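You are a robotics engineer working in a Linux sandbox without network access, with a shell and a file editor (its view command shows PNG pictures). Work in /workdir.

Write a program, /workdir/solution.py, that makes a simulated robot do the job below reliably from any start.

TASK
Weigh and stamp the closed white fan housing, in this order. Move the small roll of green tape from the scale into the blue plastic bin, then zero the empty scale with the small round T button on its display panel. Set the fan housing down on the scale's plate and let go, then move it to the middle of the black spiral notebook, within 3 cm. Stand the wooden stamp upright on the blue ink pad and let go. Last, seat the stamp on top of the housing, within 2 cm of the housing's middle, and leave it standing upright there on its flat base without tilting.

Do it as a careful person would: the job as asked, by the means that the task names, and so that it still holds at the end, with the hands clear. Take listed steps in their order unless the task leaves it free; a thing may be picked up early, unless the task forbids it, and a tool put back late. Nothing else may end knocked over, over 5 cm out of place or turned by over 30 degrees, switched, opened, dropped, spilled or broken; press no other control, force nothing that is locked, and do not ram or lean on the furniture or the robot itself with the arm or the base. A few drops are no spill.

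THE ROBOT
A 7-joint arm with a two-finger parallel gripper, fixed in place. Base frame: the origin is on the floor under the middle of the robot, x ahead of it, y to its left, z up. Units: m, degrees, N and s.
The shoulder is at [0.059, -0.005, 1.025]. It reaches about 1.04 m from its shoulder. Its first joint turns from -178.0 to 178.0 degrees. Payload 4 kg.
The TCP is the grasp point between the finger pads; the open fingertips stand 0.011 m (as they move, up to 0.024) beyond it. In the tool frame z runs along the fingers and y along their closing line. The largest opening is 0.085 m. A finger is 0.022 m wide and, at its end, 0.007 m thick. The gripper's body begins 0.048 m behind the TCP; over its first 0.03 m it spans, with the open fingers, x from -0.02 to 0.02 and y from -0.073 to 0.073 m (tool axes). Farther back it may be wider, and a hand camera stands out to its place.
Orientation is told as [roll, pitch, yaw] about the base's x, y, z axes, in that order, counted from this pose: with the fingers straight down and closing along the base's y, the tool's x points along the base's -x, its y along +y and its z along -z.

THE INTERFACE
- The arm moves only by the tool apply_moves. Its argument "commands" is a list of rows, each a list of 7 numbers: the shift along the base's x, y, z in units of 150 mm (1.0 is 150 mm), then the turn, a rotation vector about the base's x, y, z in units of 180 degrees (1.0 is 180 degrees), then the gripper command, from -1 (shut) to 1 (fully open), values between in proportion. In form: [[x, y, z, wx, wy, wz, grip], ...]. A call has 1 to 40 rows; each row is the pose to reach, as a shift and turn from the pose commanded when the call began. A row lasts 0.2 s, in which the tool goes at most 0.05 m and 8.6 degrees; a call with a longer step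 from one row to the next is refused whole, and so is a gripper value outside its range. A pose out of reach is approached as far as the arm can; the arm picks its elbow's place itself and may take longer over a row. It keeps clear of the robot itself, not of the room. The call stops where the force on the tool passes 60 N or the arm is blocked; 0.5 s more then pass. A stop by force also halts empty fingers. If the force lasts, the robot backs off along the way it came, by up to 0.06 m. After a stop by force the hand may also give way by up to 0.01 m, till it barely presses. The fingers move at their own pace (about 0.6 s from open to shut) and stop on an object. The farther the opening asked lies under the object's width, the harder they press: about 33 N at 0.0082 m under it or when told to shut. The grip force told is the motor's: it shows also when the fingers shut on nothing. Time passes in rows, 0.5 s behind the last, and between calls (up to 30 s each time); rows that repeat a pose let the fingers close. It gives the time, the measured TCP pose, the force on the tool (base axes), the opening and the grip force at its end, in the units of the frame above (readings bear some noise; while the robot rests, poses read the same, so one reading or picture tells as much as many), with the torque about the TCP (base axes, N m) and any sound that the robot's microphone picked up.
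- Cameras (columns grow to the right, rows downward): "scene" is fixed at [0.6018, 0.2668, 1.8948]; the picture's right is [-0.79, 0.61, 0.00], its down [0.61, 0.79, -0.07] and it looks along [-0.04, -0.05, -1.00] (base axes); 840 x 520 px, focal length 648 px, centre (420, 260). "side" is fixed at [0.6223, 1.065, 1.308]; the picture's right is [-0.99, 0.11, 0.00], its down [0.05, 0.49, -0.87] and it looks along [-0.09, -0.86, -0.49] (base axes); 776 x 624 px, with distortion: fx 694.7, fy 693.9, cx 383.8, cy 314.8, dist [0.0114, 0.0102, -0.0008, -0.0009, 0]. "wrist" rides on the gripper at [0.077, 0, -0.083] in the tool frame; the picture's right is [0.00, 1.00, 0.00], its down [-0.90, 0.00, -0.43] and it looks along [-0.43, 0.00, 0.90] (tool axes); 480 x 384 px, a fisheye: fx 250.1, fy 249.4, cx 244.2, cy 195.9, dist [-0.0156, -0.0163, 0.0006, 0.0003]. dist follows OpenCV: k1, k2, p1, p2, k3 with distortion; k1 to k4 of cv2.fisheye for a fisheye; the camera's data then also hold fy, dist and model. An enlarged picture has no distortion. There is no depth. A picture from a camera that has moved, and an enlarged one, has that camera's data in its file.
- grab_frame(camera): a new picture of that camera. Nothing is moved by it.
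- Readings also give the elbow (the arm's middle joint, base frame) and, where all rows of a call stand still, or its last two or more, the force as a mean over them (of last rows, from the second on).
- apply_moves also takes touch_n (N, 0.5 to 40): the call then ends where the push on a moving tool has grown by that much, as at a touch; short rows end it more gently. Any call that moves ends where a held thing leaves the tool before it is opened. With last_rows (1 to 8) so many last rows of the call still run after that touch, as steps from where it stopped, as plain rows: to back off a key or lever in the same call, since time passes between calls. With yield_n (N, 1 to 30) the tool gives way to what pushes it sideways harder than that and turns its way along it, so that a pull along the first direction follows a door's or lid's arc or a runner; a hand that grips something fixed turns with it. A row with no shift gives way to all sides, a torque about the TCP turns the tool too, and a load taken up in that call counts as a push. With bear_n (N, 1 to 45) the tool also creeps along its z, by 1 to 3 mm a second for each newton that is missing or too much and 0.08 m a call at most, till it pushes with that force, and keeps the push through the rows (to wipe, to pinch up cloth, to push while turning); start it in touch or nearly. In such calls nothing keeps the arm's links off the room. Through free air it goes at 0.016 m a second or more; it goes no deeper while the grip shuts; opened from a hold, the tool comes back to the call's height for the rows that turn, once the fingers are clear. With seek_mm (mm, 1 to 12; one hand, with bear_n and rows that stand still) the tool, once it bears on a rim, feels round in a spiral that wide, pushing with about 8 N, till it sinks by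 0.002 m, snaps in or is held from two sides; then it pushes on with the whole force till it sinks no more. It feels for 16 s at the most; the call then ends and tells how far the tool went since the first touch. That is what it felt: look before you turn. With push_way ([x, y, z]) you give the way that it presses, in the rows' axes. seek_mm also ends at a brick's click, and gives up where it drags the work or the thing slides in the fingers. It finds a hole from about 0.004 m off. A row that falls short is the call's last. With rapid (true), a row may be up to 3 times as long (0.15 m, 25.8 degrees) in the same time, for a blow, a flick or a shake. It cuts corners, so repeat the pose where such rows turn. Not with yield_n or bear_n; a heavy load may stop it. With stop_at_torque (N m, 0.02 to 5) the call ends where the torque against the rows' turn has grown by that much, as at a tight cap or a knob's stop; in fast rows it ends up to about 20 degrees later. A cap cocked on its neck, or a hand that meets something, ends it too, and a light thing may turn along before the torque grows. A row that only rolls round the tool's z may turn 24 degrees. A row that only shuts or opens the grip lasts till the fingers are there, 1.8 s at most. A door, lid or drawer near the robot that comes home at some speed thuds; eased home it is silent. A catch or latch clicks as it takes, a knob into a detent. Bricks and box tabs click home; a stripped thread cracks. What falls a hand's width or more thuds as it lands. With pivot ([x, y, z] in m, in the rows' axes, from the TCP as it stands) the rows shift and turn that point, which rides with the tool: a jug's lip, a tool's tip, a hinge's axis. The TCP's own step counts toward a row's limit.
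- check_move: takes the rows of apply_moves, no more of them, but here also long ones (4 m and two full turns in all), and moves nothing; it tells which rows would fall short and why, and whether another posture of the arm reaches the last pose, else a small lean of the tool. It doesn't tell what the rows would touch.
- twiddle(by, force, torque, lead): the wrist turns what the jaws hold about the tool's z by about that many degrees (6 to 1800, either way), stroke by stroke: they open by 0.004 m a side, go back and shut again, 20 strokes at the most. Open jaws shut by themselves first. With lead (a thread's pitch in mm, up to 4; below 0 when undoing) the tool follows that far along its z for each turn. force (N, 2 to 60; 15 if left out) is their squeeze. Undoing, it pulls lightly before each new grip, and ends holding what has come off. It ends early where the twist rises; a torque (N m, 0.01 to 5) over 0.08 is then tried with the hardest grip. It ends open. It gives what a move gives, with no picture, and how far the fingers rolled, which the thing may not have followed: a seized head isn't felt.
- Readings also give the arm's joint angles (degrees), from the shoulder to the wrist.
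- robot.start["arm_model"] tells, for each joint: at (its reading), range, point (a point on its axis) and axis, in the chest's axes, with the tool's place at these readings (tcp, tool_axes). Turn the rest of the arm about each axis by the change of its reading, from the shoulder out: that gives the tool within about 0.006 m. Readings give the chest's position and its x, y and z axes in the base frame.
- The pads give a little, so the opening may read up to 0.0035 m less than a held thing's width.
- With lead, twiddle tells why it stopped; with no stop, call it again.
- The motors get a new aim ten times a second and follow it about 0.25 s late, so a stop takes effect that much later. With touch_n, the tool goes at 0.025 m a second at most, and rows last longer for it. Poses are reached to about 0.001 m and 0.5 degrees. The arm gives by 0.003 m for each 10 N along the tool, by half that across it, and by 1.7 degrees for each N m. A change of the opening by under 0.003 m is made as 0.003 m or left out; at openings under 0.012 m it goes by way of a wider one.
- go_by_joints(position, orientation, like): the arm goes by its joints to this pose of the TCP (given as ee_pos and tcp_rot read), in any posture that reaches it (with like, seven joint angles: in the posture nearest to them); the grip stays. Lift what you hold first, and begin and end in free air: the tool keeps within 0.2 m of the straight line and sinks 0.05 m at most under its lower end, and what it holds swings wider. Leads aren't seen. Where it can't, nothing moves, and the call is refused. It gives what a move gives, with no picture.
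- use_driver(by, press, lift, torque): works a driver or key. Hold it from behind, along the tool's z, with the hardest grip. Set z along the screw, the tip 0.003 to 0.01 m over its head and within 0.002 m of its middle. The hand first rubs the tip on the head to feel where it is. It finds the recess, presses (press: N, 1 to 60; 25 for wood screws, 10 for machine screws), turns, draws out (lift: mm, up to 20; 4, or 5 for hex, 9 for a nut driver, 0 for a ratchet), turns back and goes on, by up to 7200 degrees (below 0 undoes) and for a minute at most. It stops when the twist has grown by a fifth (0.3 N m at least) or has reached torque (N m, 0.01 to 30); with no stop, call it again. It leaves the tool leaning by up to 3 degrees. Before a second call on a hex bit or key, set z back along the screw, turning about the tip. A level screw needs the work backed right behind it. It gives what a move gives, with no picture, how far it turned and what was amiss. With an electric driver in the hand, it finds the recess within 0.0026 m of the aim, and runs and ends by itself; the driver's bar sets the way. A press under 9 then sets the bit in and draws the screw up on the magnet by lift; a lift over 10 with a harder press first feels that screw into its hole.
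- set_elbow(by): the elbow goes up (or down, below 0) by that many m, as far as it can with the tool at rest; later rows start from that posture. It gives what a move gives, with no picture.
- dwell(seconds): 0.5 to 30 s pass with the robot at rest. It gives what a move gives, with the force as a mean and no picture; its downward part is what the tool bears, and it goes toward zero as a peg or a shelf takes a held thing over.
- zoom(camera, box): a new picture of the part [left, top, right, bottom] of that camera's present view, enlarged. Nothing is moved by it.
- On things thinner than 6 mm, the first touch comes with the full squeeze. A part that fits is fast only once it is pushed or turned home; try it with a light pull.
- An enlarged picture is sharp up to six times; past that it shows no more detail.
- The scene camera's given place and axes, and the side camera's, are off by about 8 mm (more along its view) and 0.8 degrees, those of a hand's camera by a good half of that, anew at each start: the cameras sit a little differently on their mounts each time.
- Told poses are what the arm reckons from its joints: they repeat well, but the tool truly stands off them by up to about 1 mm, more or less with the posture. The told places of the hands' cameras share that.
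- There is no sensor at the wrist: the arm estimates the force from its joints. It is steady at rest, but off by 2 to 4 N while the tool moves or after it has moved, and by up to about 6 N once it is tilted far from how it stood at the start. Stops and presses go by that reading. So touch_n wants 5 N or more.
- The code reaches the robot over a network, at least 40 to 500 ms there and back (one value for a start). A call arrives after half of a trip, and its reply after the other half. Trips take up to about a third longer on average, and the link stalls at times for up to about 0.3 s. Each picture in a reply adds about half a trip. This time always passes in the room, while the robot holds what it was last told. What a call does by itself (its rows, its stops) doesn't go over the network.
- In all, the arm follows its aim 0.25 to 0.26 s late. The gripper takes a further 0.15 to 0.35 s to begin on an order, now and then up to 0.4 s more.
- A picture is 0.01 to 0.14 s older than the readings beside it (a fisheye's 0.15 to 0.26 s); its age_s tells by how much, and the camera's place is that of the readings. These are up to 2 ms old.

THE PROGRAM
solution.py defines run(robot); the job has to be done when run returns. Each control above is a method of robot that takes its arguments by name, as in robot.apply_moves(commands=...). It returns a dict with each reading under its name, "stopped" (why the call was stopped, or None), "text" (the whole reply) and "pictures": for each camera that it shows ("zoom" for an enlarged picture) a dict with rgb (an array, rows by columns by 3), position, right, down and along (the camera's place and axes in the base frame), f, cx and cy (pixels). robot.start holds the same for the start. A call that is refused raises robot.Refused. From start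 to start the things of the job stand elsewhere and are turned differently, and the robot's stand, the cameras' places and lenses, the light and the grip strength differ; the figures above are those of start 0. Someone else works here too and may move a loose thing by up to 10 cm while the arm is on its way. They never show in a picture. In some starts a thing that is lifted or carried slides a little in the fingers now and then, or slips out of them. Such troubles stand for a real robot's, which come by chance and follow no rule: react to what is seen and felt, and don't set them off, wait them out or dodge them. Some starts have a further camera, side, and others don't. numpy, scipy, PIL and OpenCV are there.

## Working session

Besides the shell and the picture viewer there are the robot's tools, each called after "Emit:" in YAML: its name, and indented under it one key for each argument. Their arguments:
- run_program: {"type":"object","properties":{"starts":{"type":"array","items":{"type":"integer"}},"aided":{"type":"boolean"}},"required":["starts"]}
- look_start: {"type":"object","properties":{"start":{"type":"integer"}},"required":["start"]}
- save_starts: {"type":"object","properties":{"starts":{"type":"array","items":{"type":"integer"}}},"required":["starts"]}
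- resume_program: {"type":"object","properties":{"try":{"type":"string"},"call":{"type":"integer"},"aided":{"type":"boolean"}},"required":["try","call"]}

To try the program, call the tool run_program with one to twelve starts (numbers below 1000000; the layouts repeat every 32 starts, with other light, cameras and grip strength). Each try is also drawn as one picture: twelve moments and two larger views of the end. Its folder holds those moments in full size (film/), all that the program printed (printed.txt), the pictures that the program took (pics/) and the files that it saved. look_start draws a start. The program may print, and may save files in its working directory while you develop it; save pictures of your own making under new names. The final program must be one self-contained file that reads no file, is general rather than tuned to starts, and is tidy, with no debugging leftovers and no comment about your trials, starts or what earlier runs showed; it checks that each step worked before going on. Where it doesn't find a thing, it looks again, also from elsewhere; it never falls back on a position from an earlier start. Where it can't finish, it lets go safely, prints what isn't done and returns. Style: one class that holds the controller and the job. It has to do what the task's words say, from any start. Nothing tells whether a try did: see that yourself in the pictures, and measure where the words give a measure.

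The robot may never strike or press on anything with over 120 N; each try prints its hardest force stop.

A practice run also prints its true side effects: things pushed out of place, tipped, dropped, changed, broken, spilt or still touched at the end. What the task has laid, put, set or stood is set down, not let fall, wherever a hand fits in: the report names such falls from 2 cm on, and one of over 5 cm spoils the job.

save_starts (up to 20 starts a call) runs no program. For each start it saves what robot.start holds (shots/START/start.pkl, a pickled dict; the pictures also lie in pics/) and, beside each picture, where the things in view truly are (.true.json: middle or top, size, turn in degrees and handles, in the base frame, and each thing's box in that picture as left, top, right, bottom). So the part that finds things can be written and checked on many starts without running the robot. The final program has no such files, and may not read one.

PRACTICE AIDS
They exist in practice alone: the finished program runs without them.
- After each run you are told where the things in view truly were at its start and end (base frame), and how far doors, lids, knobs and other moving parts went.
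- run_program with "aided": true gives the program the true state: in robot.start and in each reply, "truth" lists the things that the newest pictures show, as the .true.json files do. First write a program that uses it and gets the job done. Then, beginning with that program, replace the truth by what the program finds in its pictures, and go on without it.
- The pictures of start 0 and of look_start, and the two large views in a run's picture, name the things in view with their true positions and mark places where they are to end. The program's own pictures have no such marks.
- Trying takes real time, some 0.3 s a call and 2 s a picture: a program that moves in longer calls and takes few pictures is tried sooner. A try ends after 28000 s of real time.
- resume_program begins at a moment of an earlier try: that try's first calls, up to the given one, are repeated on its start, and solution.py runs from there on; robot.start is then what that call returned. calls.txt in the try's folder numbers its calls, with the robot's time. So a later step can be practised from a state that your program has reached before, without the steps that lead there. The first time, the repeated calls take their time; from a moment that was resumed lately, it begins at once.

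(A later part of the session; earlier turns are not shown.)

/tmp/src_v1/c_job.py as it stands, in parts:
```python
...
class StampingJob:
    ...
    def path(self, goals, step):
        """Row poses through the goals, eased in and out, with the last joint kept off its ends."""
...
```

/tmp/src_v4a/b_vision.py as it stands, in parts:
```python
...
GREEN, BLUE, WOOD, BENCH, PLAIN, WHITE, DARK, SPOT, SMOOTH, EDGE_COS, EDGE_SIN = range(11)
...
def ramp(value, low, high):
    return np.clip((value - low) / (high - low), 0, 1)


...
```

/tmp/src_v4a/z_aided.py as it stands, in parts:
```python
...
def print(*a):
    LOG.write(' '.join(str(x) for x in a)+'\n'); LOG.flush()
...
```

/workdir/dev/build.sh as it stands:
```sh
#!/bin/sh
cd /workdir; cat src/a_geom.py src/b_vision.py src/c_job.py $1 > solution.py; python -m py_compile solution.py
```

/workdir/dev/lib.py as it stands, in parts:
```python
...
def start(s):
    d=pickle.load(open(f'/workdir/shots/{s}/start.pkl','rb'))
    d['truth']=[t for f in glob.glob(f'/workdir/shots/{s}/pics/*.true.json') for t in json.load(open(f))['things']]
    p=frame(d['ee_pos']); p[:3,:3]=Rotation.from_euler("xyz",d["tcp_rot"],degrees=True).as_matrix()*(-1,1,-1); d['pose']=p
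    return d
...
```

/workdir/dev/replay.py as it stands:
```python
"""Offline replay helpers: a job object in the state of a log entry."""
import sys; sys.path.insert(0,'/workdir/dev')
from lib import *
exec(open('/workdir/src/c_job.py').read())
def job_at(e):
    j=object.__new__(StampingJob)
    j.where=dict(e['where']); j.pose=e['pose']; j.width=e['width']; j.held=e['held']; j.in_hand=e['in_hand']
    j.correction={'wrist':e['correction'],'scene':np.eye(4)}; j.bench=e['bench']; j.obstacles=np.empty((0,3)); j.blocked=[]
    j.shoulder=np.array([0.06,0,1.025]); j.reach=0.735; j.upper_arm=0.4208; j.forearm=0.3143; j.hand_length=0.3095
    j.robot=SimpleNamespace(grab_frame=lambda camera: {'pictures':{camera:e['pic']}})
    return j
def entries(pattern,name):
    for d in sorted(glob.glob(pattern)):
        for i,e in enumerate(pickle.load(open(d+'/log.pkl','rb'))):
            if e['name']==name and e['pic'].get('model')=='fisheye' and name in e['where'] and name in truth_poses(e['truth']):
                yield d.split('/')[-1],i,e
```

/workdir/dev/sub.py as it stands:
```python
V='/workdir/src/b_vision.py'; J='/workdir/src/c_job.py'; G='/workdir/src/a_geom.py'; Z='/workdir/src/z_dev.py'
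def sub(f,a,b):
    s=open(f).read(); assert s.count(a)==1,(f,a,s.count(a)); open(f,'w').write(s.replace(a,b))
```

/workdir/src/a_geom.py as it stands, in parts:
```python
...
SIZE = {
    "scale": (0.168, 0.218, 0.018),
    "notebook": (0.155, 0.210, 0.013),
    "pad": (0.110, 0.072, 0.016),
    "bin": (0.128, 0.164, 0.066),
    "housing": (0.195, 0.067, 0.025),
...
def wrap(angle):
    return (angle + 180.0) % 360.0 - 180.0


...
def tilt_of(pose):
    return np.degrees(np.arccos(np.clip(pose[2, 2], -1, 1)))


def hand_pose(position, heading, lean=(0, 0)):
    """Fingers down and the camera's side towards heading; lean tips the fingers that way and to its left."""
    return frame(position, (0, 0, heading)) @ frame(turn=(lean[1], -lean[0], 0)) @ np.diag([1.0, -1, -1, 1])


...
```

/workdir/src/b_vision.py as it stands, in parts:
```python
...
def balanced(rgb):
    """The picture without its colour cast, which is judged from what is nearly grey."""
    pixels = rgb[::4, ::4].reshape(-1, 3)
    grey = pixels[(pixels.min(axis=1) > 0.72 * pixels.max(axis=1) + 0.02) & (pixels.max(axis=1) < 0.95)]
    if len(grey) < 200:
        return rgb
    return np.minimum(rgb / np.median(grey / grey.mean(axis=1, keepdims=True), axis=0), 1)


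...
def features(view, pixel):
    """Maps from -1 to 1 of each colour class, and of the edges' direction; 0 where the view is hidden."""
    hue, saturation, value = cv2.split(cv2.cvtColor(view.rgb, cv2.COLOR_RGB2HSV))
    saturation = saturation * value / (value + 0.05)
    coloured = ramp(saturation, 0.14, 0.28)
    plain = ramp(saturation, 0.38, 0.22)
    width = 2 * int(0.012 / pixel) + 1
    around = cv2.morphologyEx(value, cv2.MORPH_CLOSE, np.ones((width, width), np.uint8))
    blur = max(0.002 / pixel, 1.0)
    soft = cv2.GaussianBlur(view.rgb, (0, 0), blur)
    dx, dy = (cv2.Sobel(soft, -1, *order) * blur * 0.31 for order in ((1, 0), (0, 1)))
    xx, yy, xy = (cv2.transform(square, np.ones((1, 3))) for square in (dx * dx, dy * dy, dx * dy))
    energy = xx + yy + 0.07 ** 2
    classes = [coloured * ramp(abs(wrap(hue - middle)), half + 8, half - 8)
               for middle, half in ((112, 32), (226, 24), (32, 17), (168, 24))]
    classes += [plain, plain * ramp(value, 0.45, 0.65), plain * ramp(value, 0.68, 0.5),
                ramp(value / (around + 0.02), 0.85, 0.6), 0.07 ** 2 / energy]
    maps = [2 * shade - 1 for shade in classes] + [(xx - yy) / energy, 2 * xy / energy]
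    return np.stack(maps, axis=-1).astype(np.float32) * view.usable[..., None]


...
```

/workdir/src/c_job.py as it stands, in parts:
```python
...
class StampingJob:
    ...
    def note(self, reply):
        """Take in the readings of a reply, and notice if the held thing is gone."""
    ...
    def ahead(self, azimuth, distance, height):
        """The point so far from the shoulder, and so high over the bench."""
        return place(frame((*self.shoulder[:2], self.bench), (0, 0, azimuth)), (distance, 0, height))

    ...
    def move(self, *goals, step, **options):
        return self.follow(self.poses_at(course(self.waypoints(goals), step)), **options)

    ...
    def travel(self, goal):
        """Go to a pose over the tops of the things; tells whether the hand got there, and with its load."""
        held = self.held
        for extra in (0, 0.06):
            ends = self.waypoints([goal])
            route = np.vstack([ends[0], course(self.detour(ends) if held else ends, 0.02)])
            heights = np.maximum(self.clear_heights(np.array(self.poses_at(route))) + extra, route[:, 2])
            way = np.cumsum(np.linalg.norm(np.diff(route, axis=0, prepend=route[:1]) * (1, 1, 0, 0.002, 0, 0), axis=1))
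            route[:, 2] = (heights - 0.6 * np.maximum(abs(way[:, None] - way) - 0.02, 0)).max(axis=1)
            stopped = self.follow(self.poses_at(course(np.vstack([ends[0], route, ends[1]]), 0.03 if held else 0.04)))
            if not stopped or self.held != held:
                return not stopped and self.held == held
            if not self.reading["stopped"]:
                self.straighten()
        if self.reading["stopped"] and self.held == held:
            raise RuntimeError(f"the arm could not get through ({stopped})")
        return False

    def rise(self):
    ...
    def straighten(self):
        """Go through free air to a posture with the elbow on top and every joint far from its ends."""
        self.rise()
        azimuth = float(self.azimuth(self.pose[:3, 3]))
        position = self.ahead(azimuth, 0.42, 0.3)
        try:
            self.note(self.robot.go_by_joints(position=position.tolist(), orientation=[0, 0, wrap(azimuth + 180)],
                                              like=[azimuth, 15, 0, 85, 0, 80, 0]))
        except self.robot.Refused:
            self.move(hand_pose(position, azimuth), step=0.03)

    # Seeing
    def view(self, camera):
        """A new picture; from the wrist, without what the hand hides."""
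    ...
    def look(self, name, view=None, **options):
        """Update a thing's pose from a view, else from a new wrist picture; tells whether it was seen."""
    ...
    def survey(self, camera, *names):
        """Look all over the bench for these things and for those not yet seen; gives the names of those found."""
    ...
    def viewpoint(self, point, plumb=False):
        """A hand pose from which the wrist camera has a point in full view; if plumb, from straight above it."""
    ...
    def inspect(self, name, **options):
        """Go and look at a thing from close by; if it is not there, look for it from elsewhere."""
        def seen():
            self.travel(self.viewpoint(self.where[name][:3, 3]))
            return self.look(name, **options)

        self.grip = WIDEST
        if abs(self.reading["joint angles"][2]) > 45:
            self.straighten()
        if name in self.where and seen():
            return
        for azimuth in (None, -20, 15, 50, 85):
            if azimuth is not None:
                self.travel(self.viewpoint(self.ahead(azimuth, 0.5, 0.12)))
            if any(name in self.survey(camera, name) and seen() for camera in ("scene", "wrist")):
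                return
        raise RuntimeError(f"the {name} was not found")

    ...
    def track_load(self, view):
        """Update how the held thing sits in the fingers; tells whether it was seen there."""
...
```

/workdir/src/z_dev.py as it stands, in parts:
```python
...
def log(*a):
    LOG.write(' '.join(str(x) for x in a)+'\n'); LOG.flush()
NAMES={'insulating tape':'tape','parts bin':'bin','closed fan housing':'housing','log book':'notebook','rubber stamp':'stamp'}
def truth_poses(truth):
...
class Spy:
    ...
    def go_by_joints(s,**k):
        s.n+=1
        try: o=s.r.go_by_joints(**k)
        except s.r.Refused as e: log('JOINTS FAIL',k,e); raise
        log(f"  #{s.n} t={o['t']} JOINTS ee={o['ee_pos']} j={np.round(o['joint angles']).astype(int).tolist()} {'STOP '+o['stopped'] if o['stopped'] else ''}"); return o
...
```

```bash
cd /workdir && cp -r src /tmp/src_v4 && cat > dev/gain.py <<'E'
"""Replay logged wrist looks with the exposure changed so that the bench has this brightness. usage: gain.py LEVEL NAMES GLOBS"""
import sys; sys.path.insert(0,'/workdir/dev')
import replay; from replay import *
from multiprocessing import Pool
cv2.setNumThreads(1)
level=float(sys.argv[1])
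def bench_level(L):
    v=[]
    for e in L:
        if e['pic'].get('model')!='fisheye': continue
        h=cv2.cvtColor(e['pic']['rgb'][::4,::4].astype(np.float32)/255,cv2.COLOR_RGB2HSV); m=(abs(h[...,0]-168)<20)&(h[...,1]>0.35)
        if m.sum()>200: v.append(np.median(h[...,2][m]))
    return np.median(v)
def one(a):
    d,i,e,g=a; name=e['name']; T=truth_poses(e['truth'])[name]
    if T[1]>3: return None
    T=T[0]; e=dict(e); e['pic']=dict(e['pic'],rgb=(e['pic']['rgb']*g).clip(0,255).astype(np.uint8))
    j=job_at(e); v=j.view('wrist')
    if j.held: j.track_load(v)
    if np.linalg.norm((j.where[name]-T)[:2,3])>0.025: return None
    S=[]; L0=replay.likeness
    def lk(*a): S.append(L0(*a)); return S[-1]
    replay.likeness=lk
    ok=j.look(name,v); replay.likeness=L0
    return d,i,name,e['held'],(np.linalg.norm((j.where[name]-T)[:2,3])*1000+100*(tilt_of(j.where[name])>1) if ok else -1),max(S)
E=[]
for pat in sys.argv[3:]:
    for d in sorted(glob.glob(pat)):
        L=pickle.load(open(d+'/log.pkl','rb')); g=level/bench_level(L) if level else 1
        E+=[(d.split('/')[-1],i,e,g) for i,e in enumerate(L) if e['pic'].get('model')=='fisheye' and e['name'] in e['where'] and e['name'] in truth_poses(e['truth']) and (sys.argv[2]=='all' or e['name'] in sys.argv[2].split(','))]
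with Pool(2) as P: R=[r for r in P.map(one,E,4) if r]
for name in SIZE:
    for held in (False,True):
        r=[x for x in R if x[2]==name and bool(x[3])==held]
        if not r: continue
        e=np.array([x[4] for x in r]); print(level,name,'held' if held else 'free',len(r),'notfound',(e<0).sum(),'err50/95',np.round(np.percentile(e[e>=0],[50,95]),1) if (e>=0).any() else '','wrong',(e>6).sum(),'score0/10/50',np.round(np.percentile([x[5] for x in r],[0,10,50]),2),[(x[0][:3]+x[0][9:],x[1],round(x[4])) for x in r if not 0<=x[4]<=6][:8])
E
time python dev/gain.py 0.7 all 'runs/023_start*'; time python dev/gain.py 0.24 all 'runs/023_start14[0-5]'
```

```text
0.7 scale free 61 notfound 0 err50/95 [0.9 2.4] wrong 0 score0/10/50 [1.12 1.37 1.58] []
0.7 scale held 12 notfound 0 err50/95 [0.8 2. ] wrong 0 score0/10/50 [1.61 1.65 1.74] []
0.7 notebook free 47 notfound 0 err50/95 [1.2 1.9] wrong 0 score0/10/50 [1.08 1.19 1.31] []
0.7 notebook held 12 notfound 0 err50/95 [1.4 1.8] wrong 0 score0/10/50 [0.95 0.98 1.22] []
0.7 pad free 24 notfound 0 err50/95 [1.3 3.7] wrong 0 score0/10/50 [1.57 1.63 1.71] []
0.7 pad held 12 notfound 0 err50/95 [1.3 2.6] wrong 0 score0/10/50 [1.62 1.67 1.75] []
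0.7 bin free 27 notfound 0 err50/95 [1.2 2.4] wrong 0 score0/10/50 [1.47 1.54 1.63] []
0.7 bin held 12 notfound 0 err50/95 [1.2 1.9] wrong 0 score0/10/50 [1.32 1.44 1.55] []
0.7 housing free 120 notfound 0 err50/95 [1.1 2.5] wrong 0 score0/10/50 [1.12 1.27 1.73] []
0.7 housing held 12 notfound 0 err50/95 [1.  2.1] wrong 0 score0/10/50 [1.52 1.53 1.56] []
0.7 tape free 38 notfound 0 err50/95 [1.3 2.1] wrong 0 score0/10/50 [1.52 1.67 1.81] []
0.7 stamp free 82 notfound 45 err50/95 [0.9 2.2] wrong 0 score0/10/50 [0.53 0.61 0.94] [('023140', 28, -1), ('023140', 32, -1), ('023140', 41, -1), ('023141', 40, -1), ('023141', 43, -1), ('023142', 32, -1), ('023142', 36, -1), ('023142', 47, -1)]
0.24 scale free 31 notfound 0 err50/95 [1.2 2.3] wrong 0 score0/10/50 [1.28 1.47 1.58] []
0.24 scale held 6 notfound 0 err50/95 [1.  1.7] wrong 0 score0/10/50 [1.39 1.42 1.49] []
0.24 notebook free 24 notfound 0 err50/95 [1.3 2. ] wrong 0 score0/10/50 [1.16 1.19 1.34] []
0.24 notebook held 6 notfound 0 err50/95 [1.5 1.8] wrong 0 score0/10/50 [1.11 1.13 1.18] []
0.24 pad free 12 notfound 0 err50/95 [0.9 1.6] wrong 0 score0/10/50 [1.53 1.56 1.62] []
0.24 pad held 6 notfound 0 err50/95 [1.4 3. ] wrong 0 score0/10/50 [1.59 1.6  1.63] []
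0.24 bin free 15 notfound 0 err50/95 [1.  2.5] wrong 0 score0/10/50 [1.62 1.64 1.68] []
0.24 bin held 6 notfound 0 err50/95 [1.2 2.1] wrong 0 score0/10/50 [1.51 1.51 1.61] []
0.24 housing free 62 notfound 1 err50/95 [1.3 2.4] wrong 0 score0/10/50 [0.59 1.03 1.43] [('023143', 20, -1)]
0.24 housing held 6 notfound 1 err50/95 [1.6 2.2] wrong 0 score0/10/50 [0.77 0.79 0.98] [('023141', 42, -1)]
0.24 tape free 20 notfound 0 err50/95 [1.1 1.9] wrong 0 score0/10/50 [1.71 1.75 1.79] []
0.24 stamp free 36 notfound 0 err50/95 [1.1 2. ] wrong 0 score0/10/50 [1.6  1.65 1.74] []
real	3m54.640s
user	7m25.238s
sys	0m11.144s

real	1m11.797s
user	2m14.704s
sys	0m4.761s
```

```bash
cd /workdir && cat > /tmp/t3.py <<'E'
exec(open('dev/lib.py').read())
for d in sorted(glob.glob('runs/02[123]*')):
    L=pickle.load(open(d+'/log.pkl','rb'))
    e=[e for e in L if e['name']=='scale' and e['pic'].get('model')=='fisheye'][0]
    rgb=cv2.GaussianBlur(e['pic']['rgb'].astype(np.float32)/255,(0,0),0.8)
    px=rgb[::2,::2].reshape(-1,3)
    grey=px[(px.min(1)>0.72*px.max(1)+0.02)&(px.max(1)<0.95)]
    top=px[np.argsort(px.sum(1))[-500:]]
    print(d[5:],np.round(np.median(grey/grey.mean(1,keepdims=True),0),3),np.round(top.mean(0),3))
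E
python /tmp/t3.py
```

```text
021_start128 [0.983 1.029 0.988] [1. 1. 1.]
021_start129 [0.954 1.007 1.035] [0.999 0.997 0.993]
021_start130 [0.984 1.022 0.991] [0.973 0.998 0.999]
021_start131 [1.026 1.022 0.935] [0.922 0.926 0.933]
021_start132 [0.98  1.032 0.984] [0.957 0.985 0.996]
021_start133 [0.922 1.027 1.045] [1. 1. 1.]
021_start134 [0.965 1.028 1.   ] [0.981 0.999 0.998]
021_start135 [1.029 1.02  0.942] [0.961 0.95  0.931]
021_start136 [0.958 1.019 1.02 ] [0.999 0.999 0.999]
021_start137 [0.983 1.017 1.002] [0.999 1.    1.   ]
021_start138 [1.032 1.018 0.949] [0.999 0.999 0.999]
021_start139 [1.001 1.02  0.968] [0.926 0.935 0.928]
022_start128 [0.983 1.03  0.988] [1. 1. 1.]
022_start131 [1.026 1.022 0.936] [0.922 0.927 0.935]
022_start132 [0.98  1.032 0.984] [0.958 0.985 0.996]
022_start135 [1.027 1.017 0.944] [0.941 0.93  0.912]
022_start3 [0.966 1.009 1.019] [0.971 0.99  0.999]
022_start73 [0.989 1.028 0.986] [0.995 0.999 0.999]
023_start140 [0.977 1.007 1.001] [0.973 0.977 0.999]
023_start141 [0.997 0.997 0.998] [0.932 0.919 0.919]
023_start142 [1.021 1.033 0.941] [0.999 0.998 0.995]
023_start143 [1.012 1.014 0.957] [0.881 0.87  0.865]
023_start144 [1.01  1.015 0.97 ] [0.966 0.971 0.977]
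023_start145 [1.004 1.014 0.969] [0.99  0.993 0.99 ]
023_start146 [1.003 1.02  0.969] [0.99  0.982 0.976]
023_start147 [1.034 1.022 0.938] [1. 1. 1.]
023_start148 [0.922 1.028 1.036] [0.986 0.999 0.999]
023_start149 [1.03  1.038 0.932] [1. 1. 1.]
023_start150 [1.032 1.037 0.93 ] [1. 1. 1.]
023_start151 [0.998 1.006 0.987] [0.999 0.996 0.984]
```

```bash
cd /workdir && cat > /tmp/e.py <<'E'
exec(open('dev/sub.py').read())
sub(V,'''               for middle, half in ((112, 32), (226, 24), (32, 17), (168, 24))]
''','''               for middle, half in ((112, 32), (226, 24), (32, 17), (168, 24))]
    bleached_wood = ramp(value, 0.86, 0.94) * ramp(saturation, 0.08, 0.16) * ramp(abs(hue - 48), 26, 14)
    classes[WOOD] = np.maximum(classes[WOOD], bleached_wood)
''')
sub(V,'''    """The picture without its colour cast, which is judged from what is nearly grey."""
    pixels = rgb[::4, ::4].reshape(-1, 3)
''','''    """The picture brightened if the bench looks dark, and without the colour cast of what is nearly grey."""
    hue, saturation, value = cv2.split(cv2.cvtColor(rgb[::4, ::4], cv2.COLOR_RGB2HSV))
    bench = value[(abs(hue - 168) < 20) & (saturation > 0.35) & (value > 0.1)]
    if len(bench) > 200:
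        rgb = np.minimum(rgb * max(0.38 / float(np.median(bench)), 1), 1)
    pixels = rgb[::4, ::4].reshape(-1, 3)
''')
E
python /tmp/e.py; python dev/gain.py 0.7 stamp 'runs/023_start*';  python dev/gain.py 0.8 stamp 'runs/023_start*'; python dev/gain.py 0 stamp 'runs/023_start*'; python dev/gain.py 0.24 all 'runs/023_start14[0-5]'
```

```text
0.7 stamp free 82 notfound 0 err50/95 [0.9 2.1] wrong 0 score0/10/50 [1.26 1.44 1.74] []
0.8 stamp free 82 notfound 14 err50/95 [0.9 2.3] wrong 0 score0/10/50 [0.77 0.87 1.48] [('023141', 43, -1), ('023142', 47, -1), ('023144', 36, -1), ('023146', 41, -1), ('023149', 45, -1), ('023149', 47, -1), ('023149', 49, -1), ('023149', 50, -1)]
0.0 stamp free 82 notfound 0 err50/95 [0.9 1.6] wrong 0 score0/10/50 [1.47 1.62 1.76] []
0.24 scale free 31 notfound 0 err50/95 [1.3 2.3] wrong 0 score0/10/50 [1.58 1.66 1.85] []
0.24 scale held 6 notfound 0 err50/95 [1.  1.7] wrong 0 score0/10/50 [1.73 1.75 1.77] []
0.24 notebook free 24 notfound 0 err50/95 [1.3 1.9] wrong 0 score0/10/50 [1.3  1.33 1.52] []
0.24 notebook held 6 notfound 0 err50/95 [1.5 1.7] wrong 0 score0/10/50 [1.27 1.27 1.32] []
0.24 pad free 12 notfound 0 err50/95 [1.1 1.6] wrong 0 score0/10/50 [1.62 1.63 1.68] []
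0.24 pad held 6 notfound 0 err50/95 [1.3 1.5] wrong 0 score0/10/50 [1.68 1.69 1.73] []
0.24 bin free 15 notfound 0 err50/95 [1.  2.5] wrong 0 score0/10/50 [1.67 1.69 1.73] []
0.24 bin held 6 notfound 0 err50/95 [1.2 2.1] wrong 0 score0/10/50 [1.58 1.58 1.67] []
0.24 housing free 62 notfound 0 err50/95 [1.3 2.4] wrong 0 score0/10/50 [1.52 1.59 1.78] []
0.24 housing held 6 notfound 0 err50/95 [1.5 2.2] wrong 0 score0/10/50 [1.43 1.47 1.53] []
0.24 tape free 20 notfound 0 err50/95 [1.1 1.9] wrong 0 score0/10/50 [1.78 1.84 1.86] []
0.24 stamp free 36 notfound 0 err50/95 [1.1 2. ] wrong 0 score0/10/50 [1.68 1.71 1.8 ] []
```

```bash
cd /workdir && cat > /tmp/e.py <<'E'
exec(open('dev/sub.py').read())
sub(J,'''            if not self.reading["stopped"]:
                self.straighten()
        if self.reading["stopped"] and self.held == held:
            raise RuntimeError(f"the arm could not get through ({stopped})")
        return False
''','''            hindered = self.reading["stopped"]
            self.straighten()
            if self.held != held:
                return False
        if hindered:
            raise RuntimeError(f"the arm could not get through ({hindered})")
        return False
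''')
sub(J,'''        azimuth = float(self.azimuth(self.pose[:3, 3]))
        position = self.ahead(azimuth, 0.42, 0.3)
        try:
            self.note(self.robot.go_by_joints(position=position.tolist(), orientation=[0, 0, wrap(azimuth + 180)],
                                              like=[azimuth, 15, 0, 85, 0, 80, 0]))
        except self.robot.Refused:
            self.move(hand_pose(position, azimuth), step=0.03)
''','''        for azimuth in (float(np.clip(self.azimuth(self.pose[:3, 3]), -60, 60)), 0, 30):
            position = self.ahead(azimuth, 0.42, 0.3)
            try:
                self.note(self.robot.go_by_joints(position=position.tolist(), orientation=[0, 0, wrap(azimuth + 180)],
                                                  like=[azimuth, 15, 0, 85, 0, 80, 0]))
                return
            except self.robot.Refused:
                continue
        self.move(hand_pose(position, azimuth), step=0.03)
''')
sub(J,'''        def seen():
            self.travel(self.viewpoint(self.where[name][:3, 3]))
''','''        def seen(aside):
            self.travel(self.viewpoint(self.where[name][:3, 3] + (0, aside, 0)))
''')
sub(J,'''        if name in self.where and seen():
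            return
        for azimuth in (None, -20, 15, 50, 85):
''','''        if name in self.where and seen(0):
            return
        for azimuth, aside in ((None, 0), (-20, 0), (15, 0.05), (50, -0.05), (85, 0.08)):
''')
sub(J,'''name in self.survey(camera, name) and seen() for''','''name in self.survey(camera, name) and seen(aside) for''')
E
python /tmp/e.py; cat dev/fp.py | head -40; grep -h "STOP" runs/0[12]*/dev.txt | sed 's/.*STOP //; s/row [0-9]*/row N/' | cut -c1-80 | sort | uniq -c | sort -rn
```

```text
"""Best scores of false candidates in wrist pictures (search all over the view), and in scene pictures with the thing masked."""
import sys; sys.path.insert(0,'/workdir/dev')
import replay; from replay import *
from multiprocessing import Pool
cv2.setNumThreads(1)
def one(a):
    d,i,e,TT=a; j=job_at(e); cam='wrist' if i else 'scene'; v0=j.view(cam); out={}
    for name in SIZE:
        M=MODELS[name]; T=TT[name][0]
        v=without(v0,[place(T,p) for p in M.parts],12)
        centre=np.array([0.51,0,0.76]); maps=features(v,pixel_size(v,centre if not i else place(j.pose,(0,0,0.16))))
        pos=lattice(centre,0.9,max(0.004,min(SIZE[name][:2])/20)); best=(0,None)
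        for rest in M.rests:
            for p in search(v,maps,M,pos,rest):
                p=refine(v,M,p,(0.008,0.008,0.015,0,0,6))
                if np.linalg.norm((p-T)[:2,3])>0.1 and np.linalg.norm(p[:2,3]-(0.06,0))<0.985:
                    s=likeness(v,maps,M,p)
                    if s>best[0]: best=(round(s,2),np.round(p[:2,3],2).tolist())
        out[name]=best
    return d,i,out
E=[]; rng=np.random.default_rng(0)
for d in sorted(glob.glob('runs/00[89]*')+glob.glob('runs/01[01]*'))[::2]:
    L=pickle.load(open(d+'/log.pkl','rb'))
    for i in [0,*rng.choice([k for k,e in enumerate(L) if k and not e['held'] and e['pic'].get('model')=='fisheye'],2)]:
        TT={n:(p,0) for n,p in L[max(i,1)]['where'].items()}; TT.update(truth_poses(L[i]['truth'])); E.append((d[5:],int(i),L[i],TT))
with Pool(2) as P: R=P.map(one,E,1)
for name in SIZE:
    for cam in (0,1): print(name,'wrist' if cam else 'scene',sorted([(o[name][0],d,i,o[name][1]) for d,i,o in R if bool(i)==cam],key=lambda x:-x[0])[:3])
    483 stopped in row N: the force on the tool changed by as much as was asked; the com
    152 it fell short 
     15 stopped in row N: the held thing left the tool; the commanded pose is now the me
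      1 stopped in row N: the arm was blocked (arm near the robot's body); the commanded
```

```bash
cd /workdir && cat > dev/sgain.py <<'E'
"""Scene survey on saved starts with the exposure changed. usage: sgain.py LEVEL FROM TO"""
import sys; sys.path.insert(0,'/workdir/dev')
import replay; from replay import *
from multiprocessing import Pool
cv2.setNumThreads(1)
level=float(sys.argv[1])
def one(s):
    d=start(s); pic=d['pictures']['scene']; T=truth_poses(d['truth'])
    h=cv2.cvtColor(pic['rgb'][::4,::4].astype(np.float32)/255,cv2.COLOR_RGB2HSV); m=(abs(h[...,0]-168)<20)&(h[...,1]>0.35)
    g=level/np.median(h[...,2][m]) if level else 1
    j=job_at(dict(where={},pose=d['pose'],width=0.085,held=None,in_hand=None,correction=np.eye(4),bench=0.76,pic=dict(pic,rgb=(pic['rgb']*g).clip(0,255).astype(np.uint8))))
    j.bench_mask=0; j.survey('scene')
    return s,[n for n in SIZE if n not in j.where],[(n,np.round(p[:2,3],2).tolist()) for n,p in j.where.items() if n not in T or np.linalg.norm((p-T[n][0])[:2,3])>0.045]
with Pool(2) as P: R=P.map(one,range(int(sys.argv[2]),int(sys.argv[3])),1)
print(level,'missing',[(s,m) for s,m,w in R if m]); print('wrong',[(s,w) for s,m,w in R if w])
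E
time python dev/sgain.py 0 0 24; time python dev/sgain.py 0.68 0 24
```

```text
0.0 missing []
wrong []
Still running in the background as job /tmp/bash_jobs.1000/d76abc87524b (pid 8677).
real	7m25.375s
user	13m26.634s
sys	0m58.336s
```

```bash
cd /workdir; J=/tmp/bash_jobs.1000/d76abc87524b; for i in $(seq 50); do [ -f $J/rc ] && break; sleep 10; done; cat $J/stdout $J/stderr; cat $J/rc; diff -r /tmp/src_v4 src
```

```text
0.0 missing []
wrong []
0.68 missing [(23, ['notebook'])]
wrong []

real	7m25.375s
user	13m26.634s
sys	0m58.336s

real	9m5.624s
user	15m24.861s
sys	1m56.854s
0
diff -r /tmp/src_v4/b_vision.py src/b_vision.py
129c129,133
<     """The picture without its colour cast, which is judged from what is nearly grey."""
---
>     """The picture brightened if the bench looks dark, and without the colour cast of what is nearly grey."""
>     hue, saturation, value = cv2.split(cv2.cvtColor(rgb[::4, ::4], cv2.COLOR_RGB2HSV))
>     bench = value[(abs(hue - 168) < 20) & (saturation > 0.35) & (value > 0.1)]
>     if len(bench) > 200:
>         rgb = np.minimum(rgb * max(0.38 / float(np.median(bench)), 1), 1)
203a208,209
>     bleached_wood = ramp(value, 0.86, 0.94) * ramp(saturation, 0.08, 0.16) * ramp(abs(hue - 48), 26, 14)
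>     classes[WOOD] = np.maximum(classes[WOOD], bleached_wood)
diff -r /tmp/src_v4/c_job.py src/c_job.py
169,172c169,174
<             if not self.reading["stopped"]:
<                 self.straighten()
<         if self.reading["stopped"] and self.held == held:
<             raise RuntimeError(f"the arm could not get through ({stopped})")
---
>             hindered = self.reading["stopped"]
>             self.straighten()
>             if self.held != held:
>                 return False
>         if hindered:
>             raise RuntimeError(f"the arm could not get through ({hindered})")
183,189c185,193
<         azimuth = float(self.azimuth(self.pose[:3, 3]))
<         position = self.ahead(azimuth, 0.42, 0.3)
<         try:
<             self.note(self.robot.go_by_joints(position=position.tolist(), orientation=[0, 0, wrap(azimuth + 180)],
<                                               like=[azimuth, 15, 0, 85, 0, 80, 0]))
<         except self.robot.Refused:
<             self.move(hand_pose(position, azimuth), step=0.03)
---
>         for azimuth in (float(np.clip(self.azimuth(self.pose[:3, 3]), -60, 60)), 0, 30):
>             position = self.ahead(azimuth, 0.42, 0.3)
>             try:
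>                 self.note(self.robot.go_by_joints(position=position.tolist(), orientation=[0, 0, wrap(azimuth + 180)],
>                                                   like=[azimuth, 15, 0, 85, 0, 80, 0]))
>                 return
>             except self.robot.Refused:
>                 continue
>         self.move(hand_pose(position, azimuth), step=0.03)
317,318c321,322
<         def seen():
<             self.travel(self.viewpoint(self.where[name][:3, 3]))
---
>         def seen(aside):
>             self.travel(self.viewpoint(self.where[name][:3, 3] + (0, aside, 0)))
324c328
<         if name in self.where and seen():
---
>         if name in self.where and seen(0):
326c330
<         for azimuth in (None, -20, 15, 50, 85):
---
>         for azimuth, aside in ((None, 0), (-20, 0), (15, 0.05), (50, -0.05), (85, 0.08)):
329c333
<             if any(name in self.survey(camera, name) and seen() for camera in ("scene", "wrist")):
---
>             if any(name in self.survey(camera, name) and seen(aside) for camera in ("scene", "wrist")):
```

```bash
cd /workdir && cp -r src /tmp/src_v5 && dev/build.sh src/z_dev.py && python -c "import ast;ast.parse(open('solution.py').read())" && awk 'length>120' src/[abc]_*.py | wc -l
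```

```text
0
```

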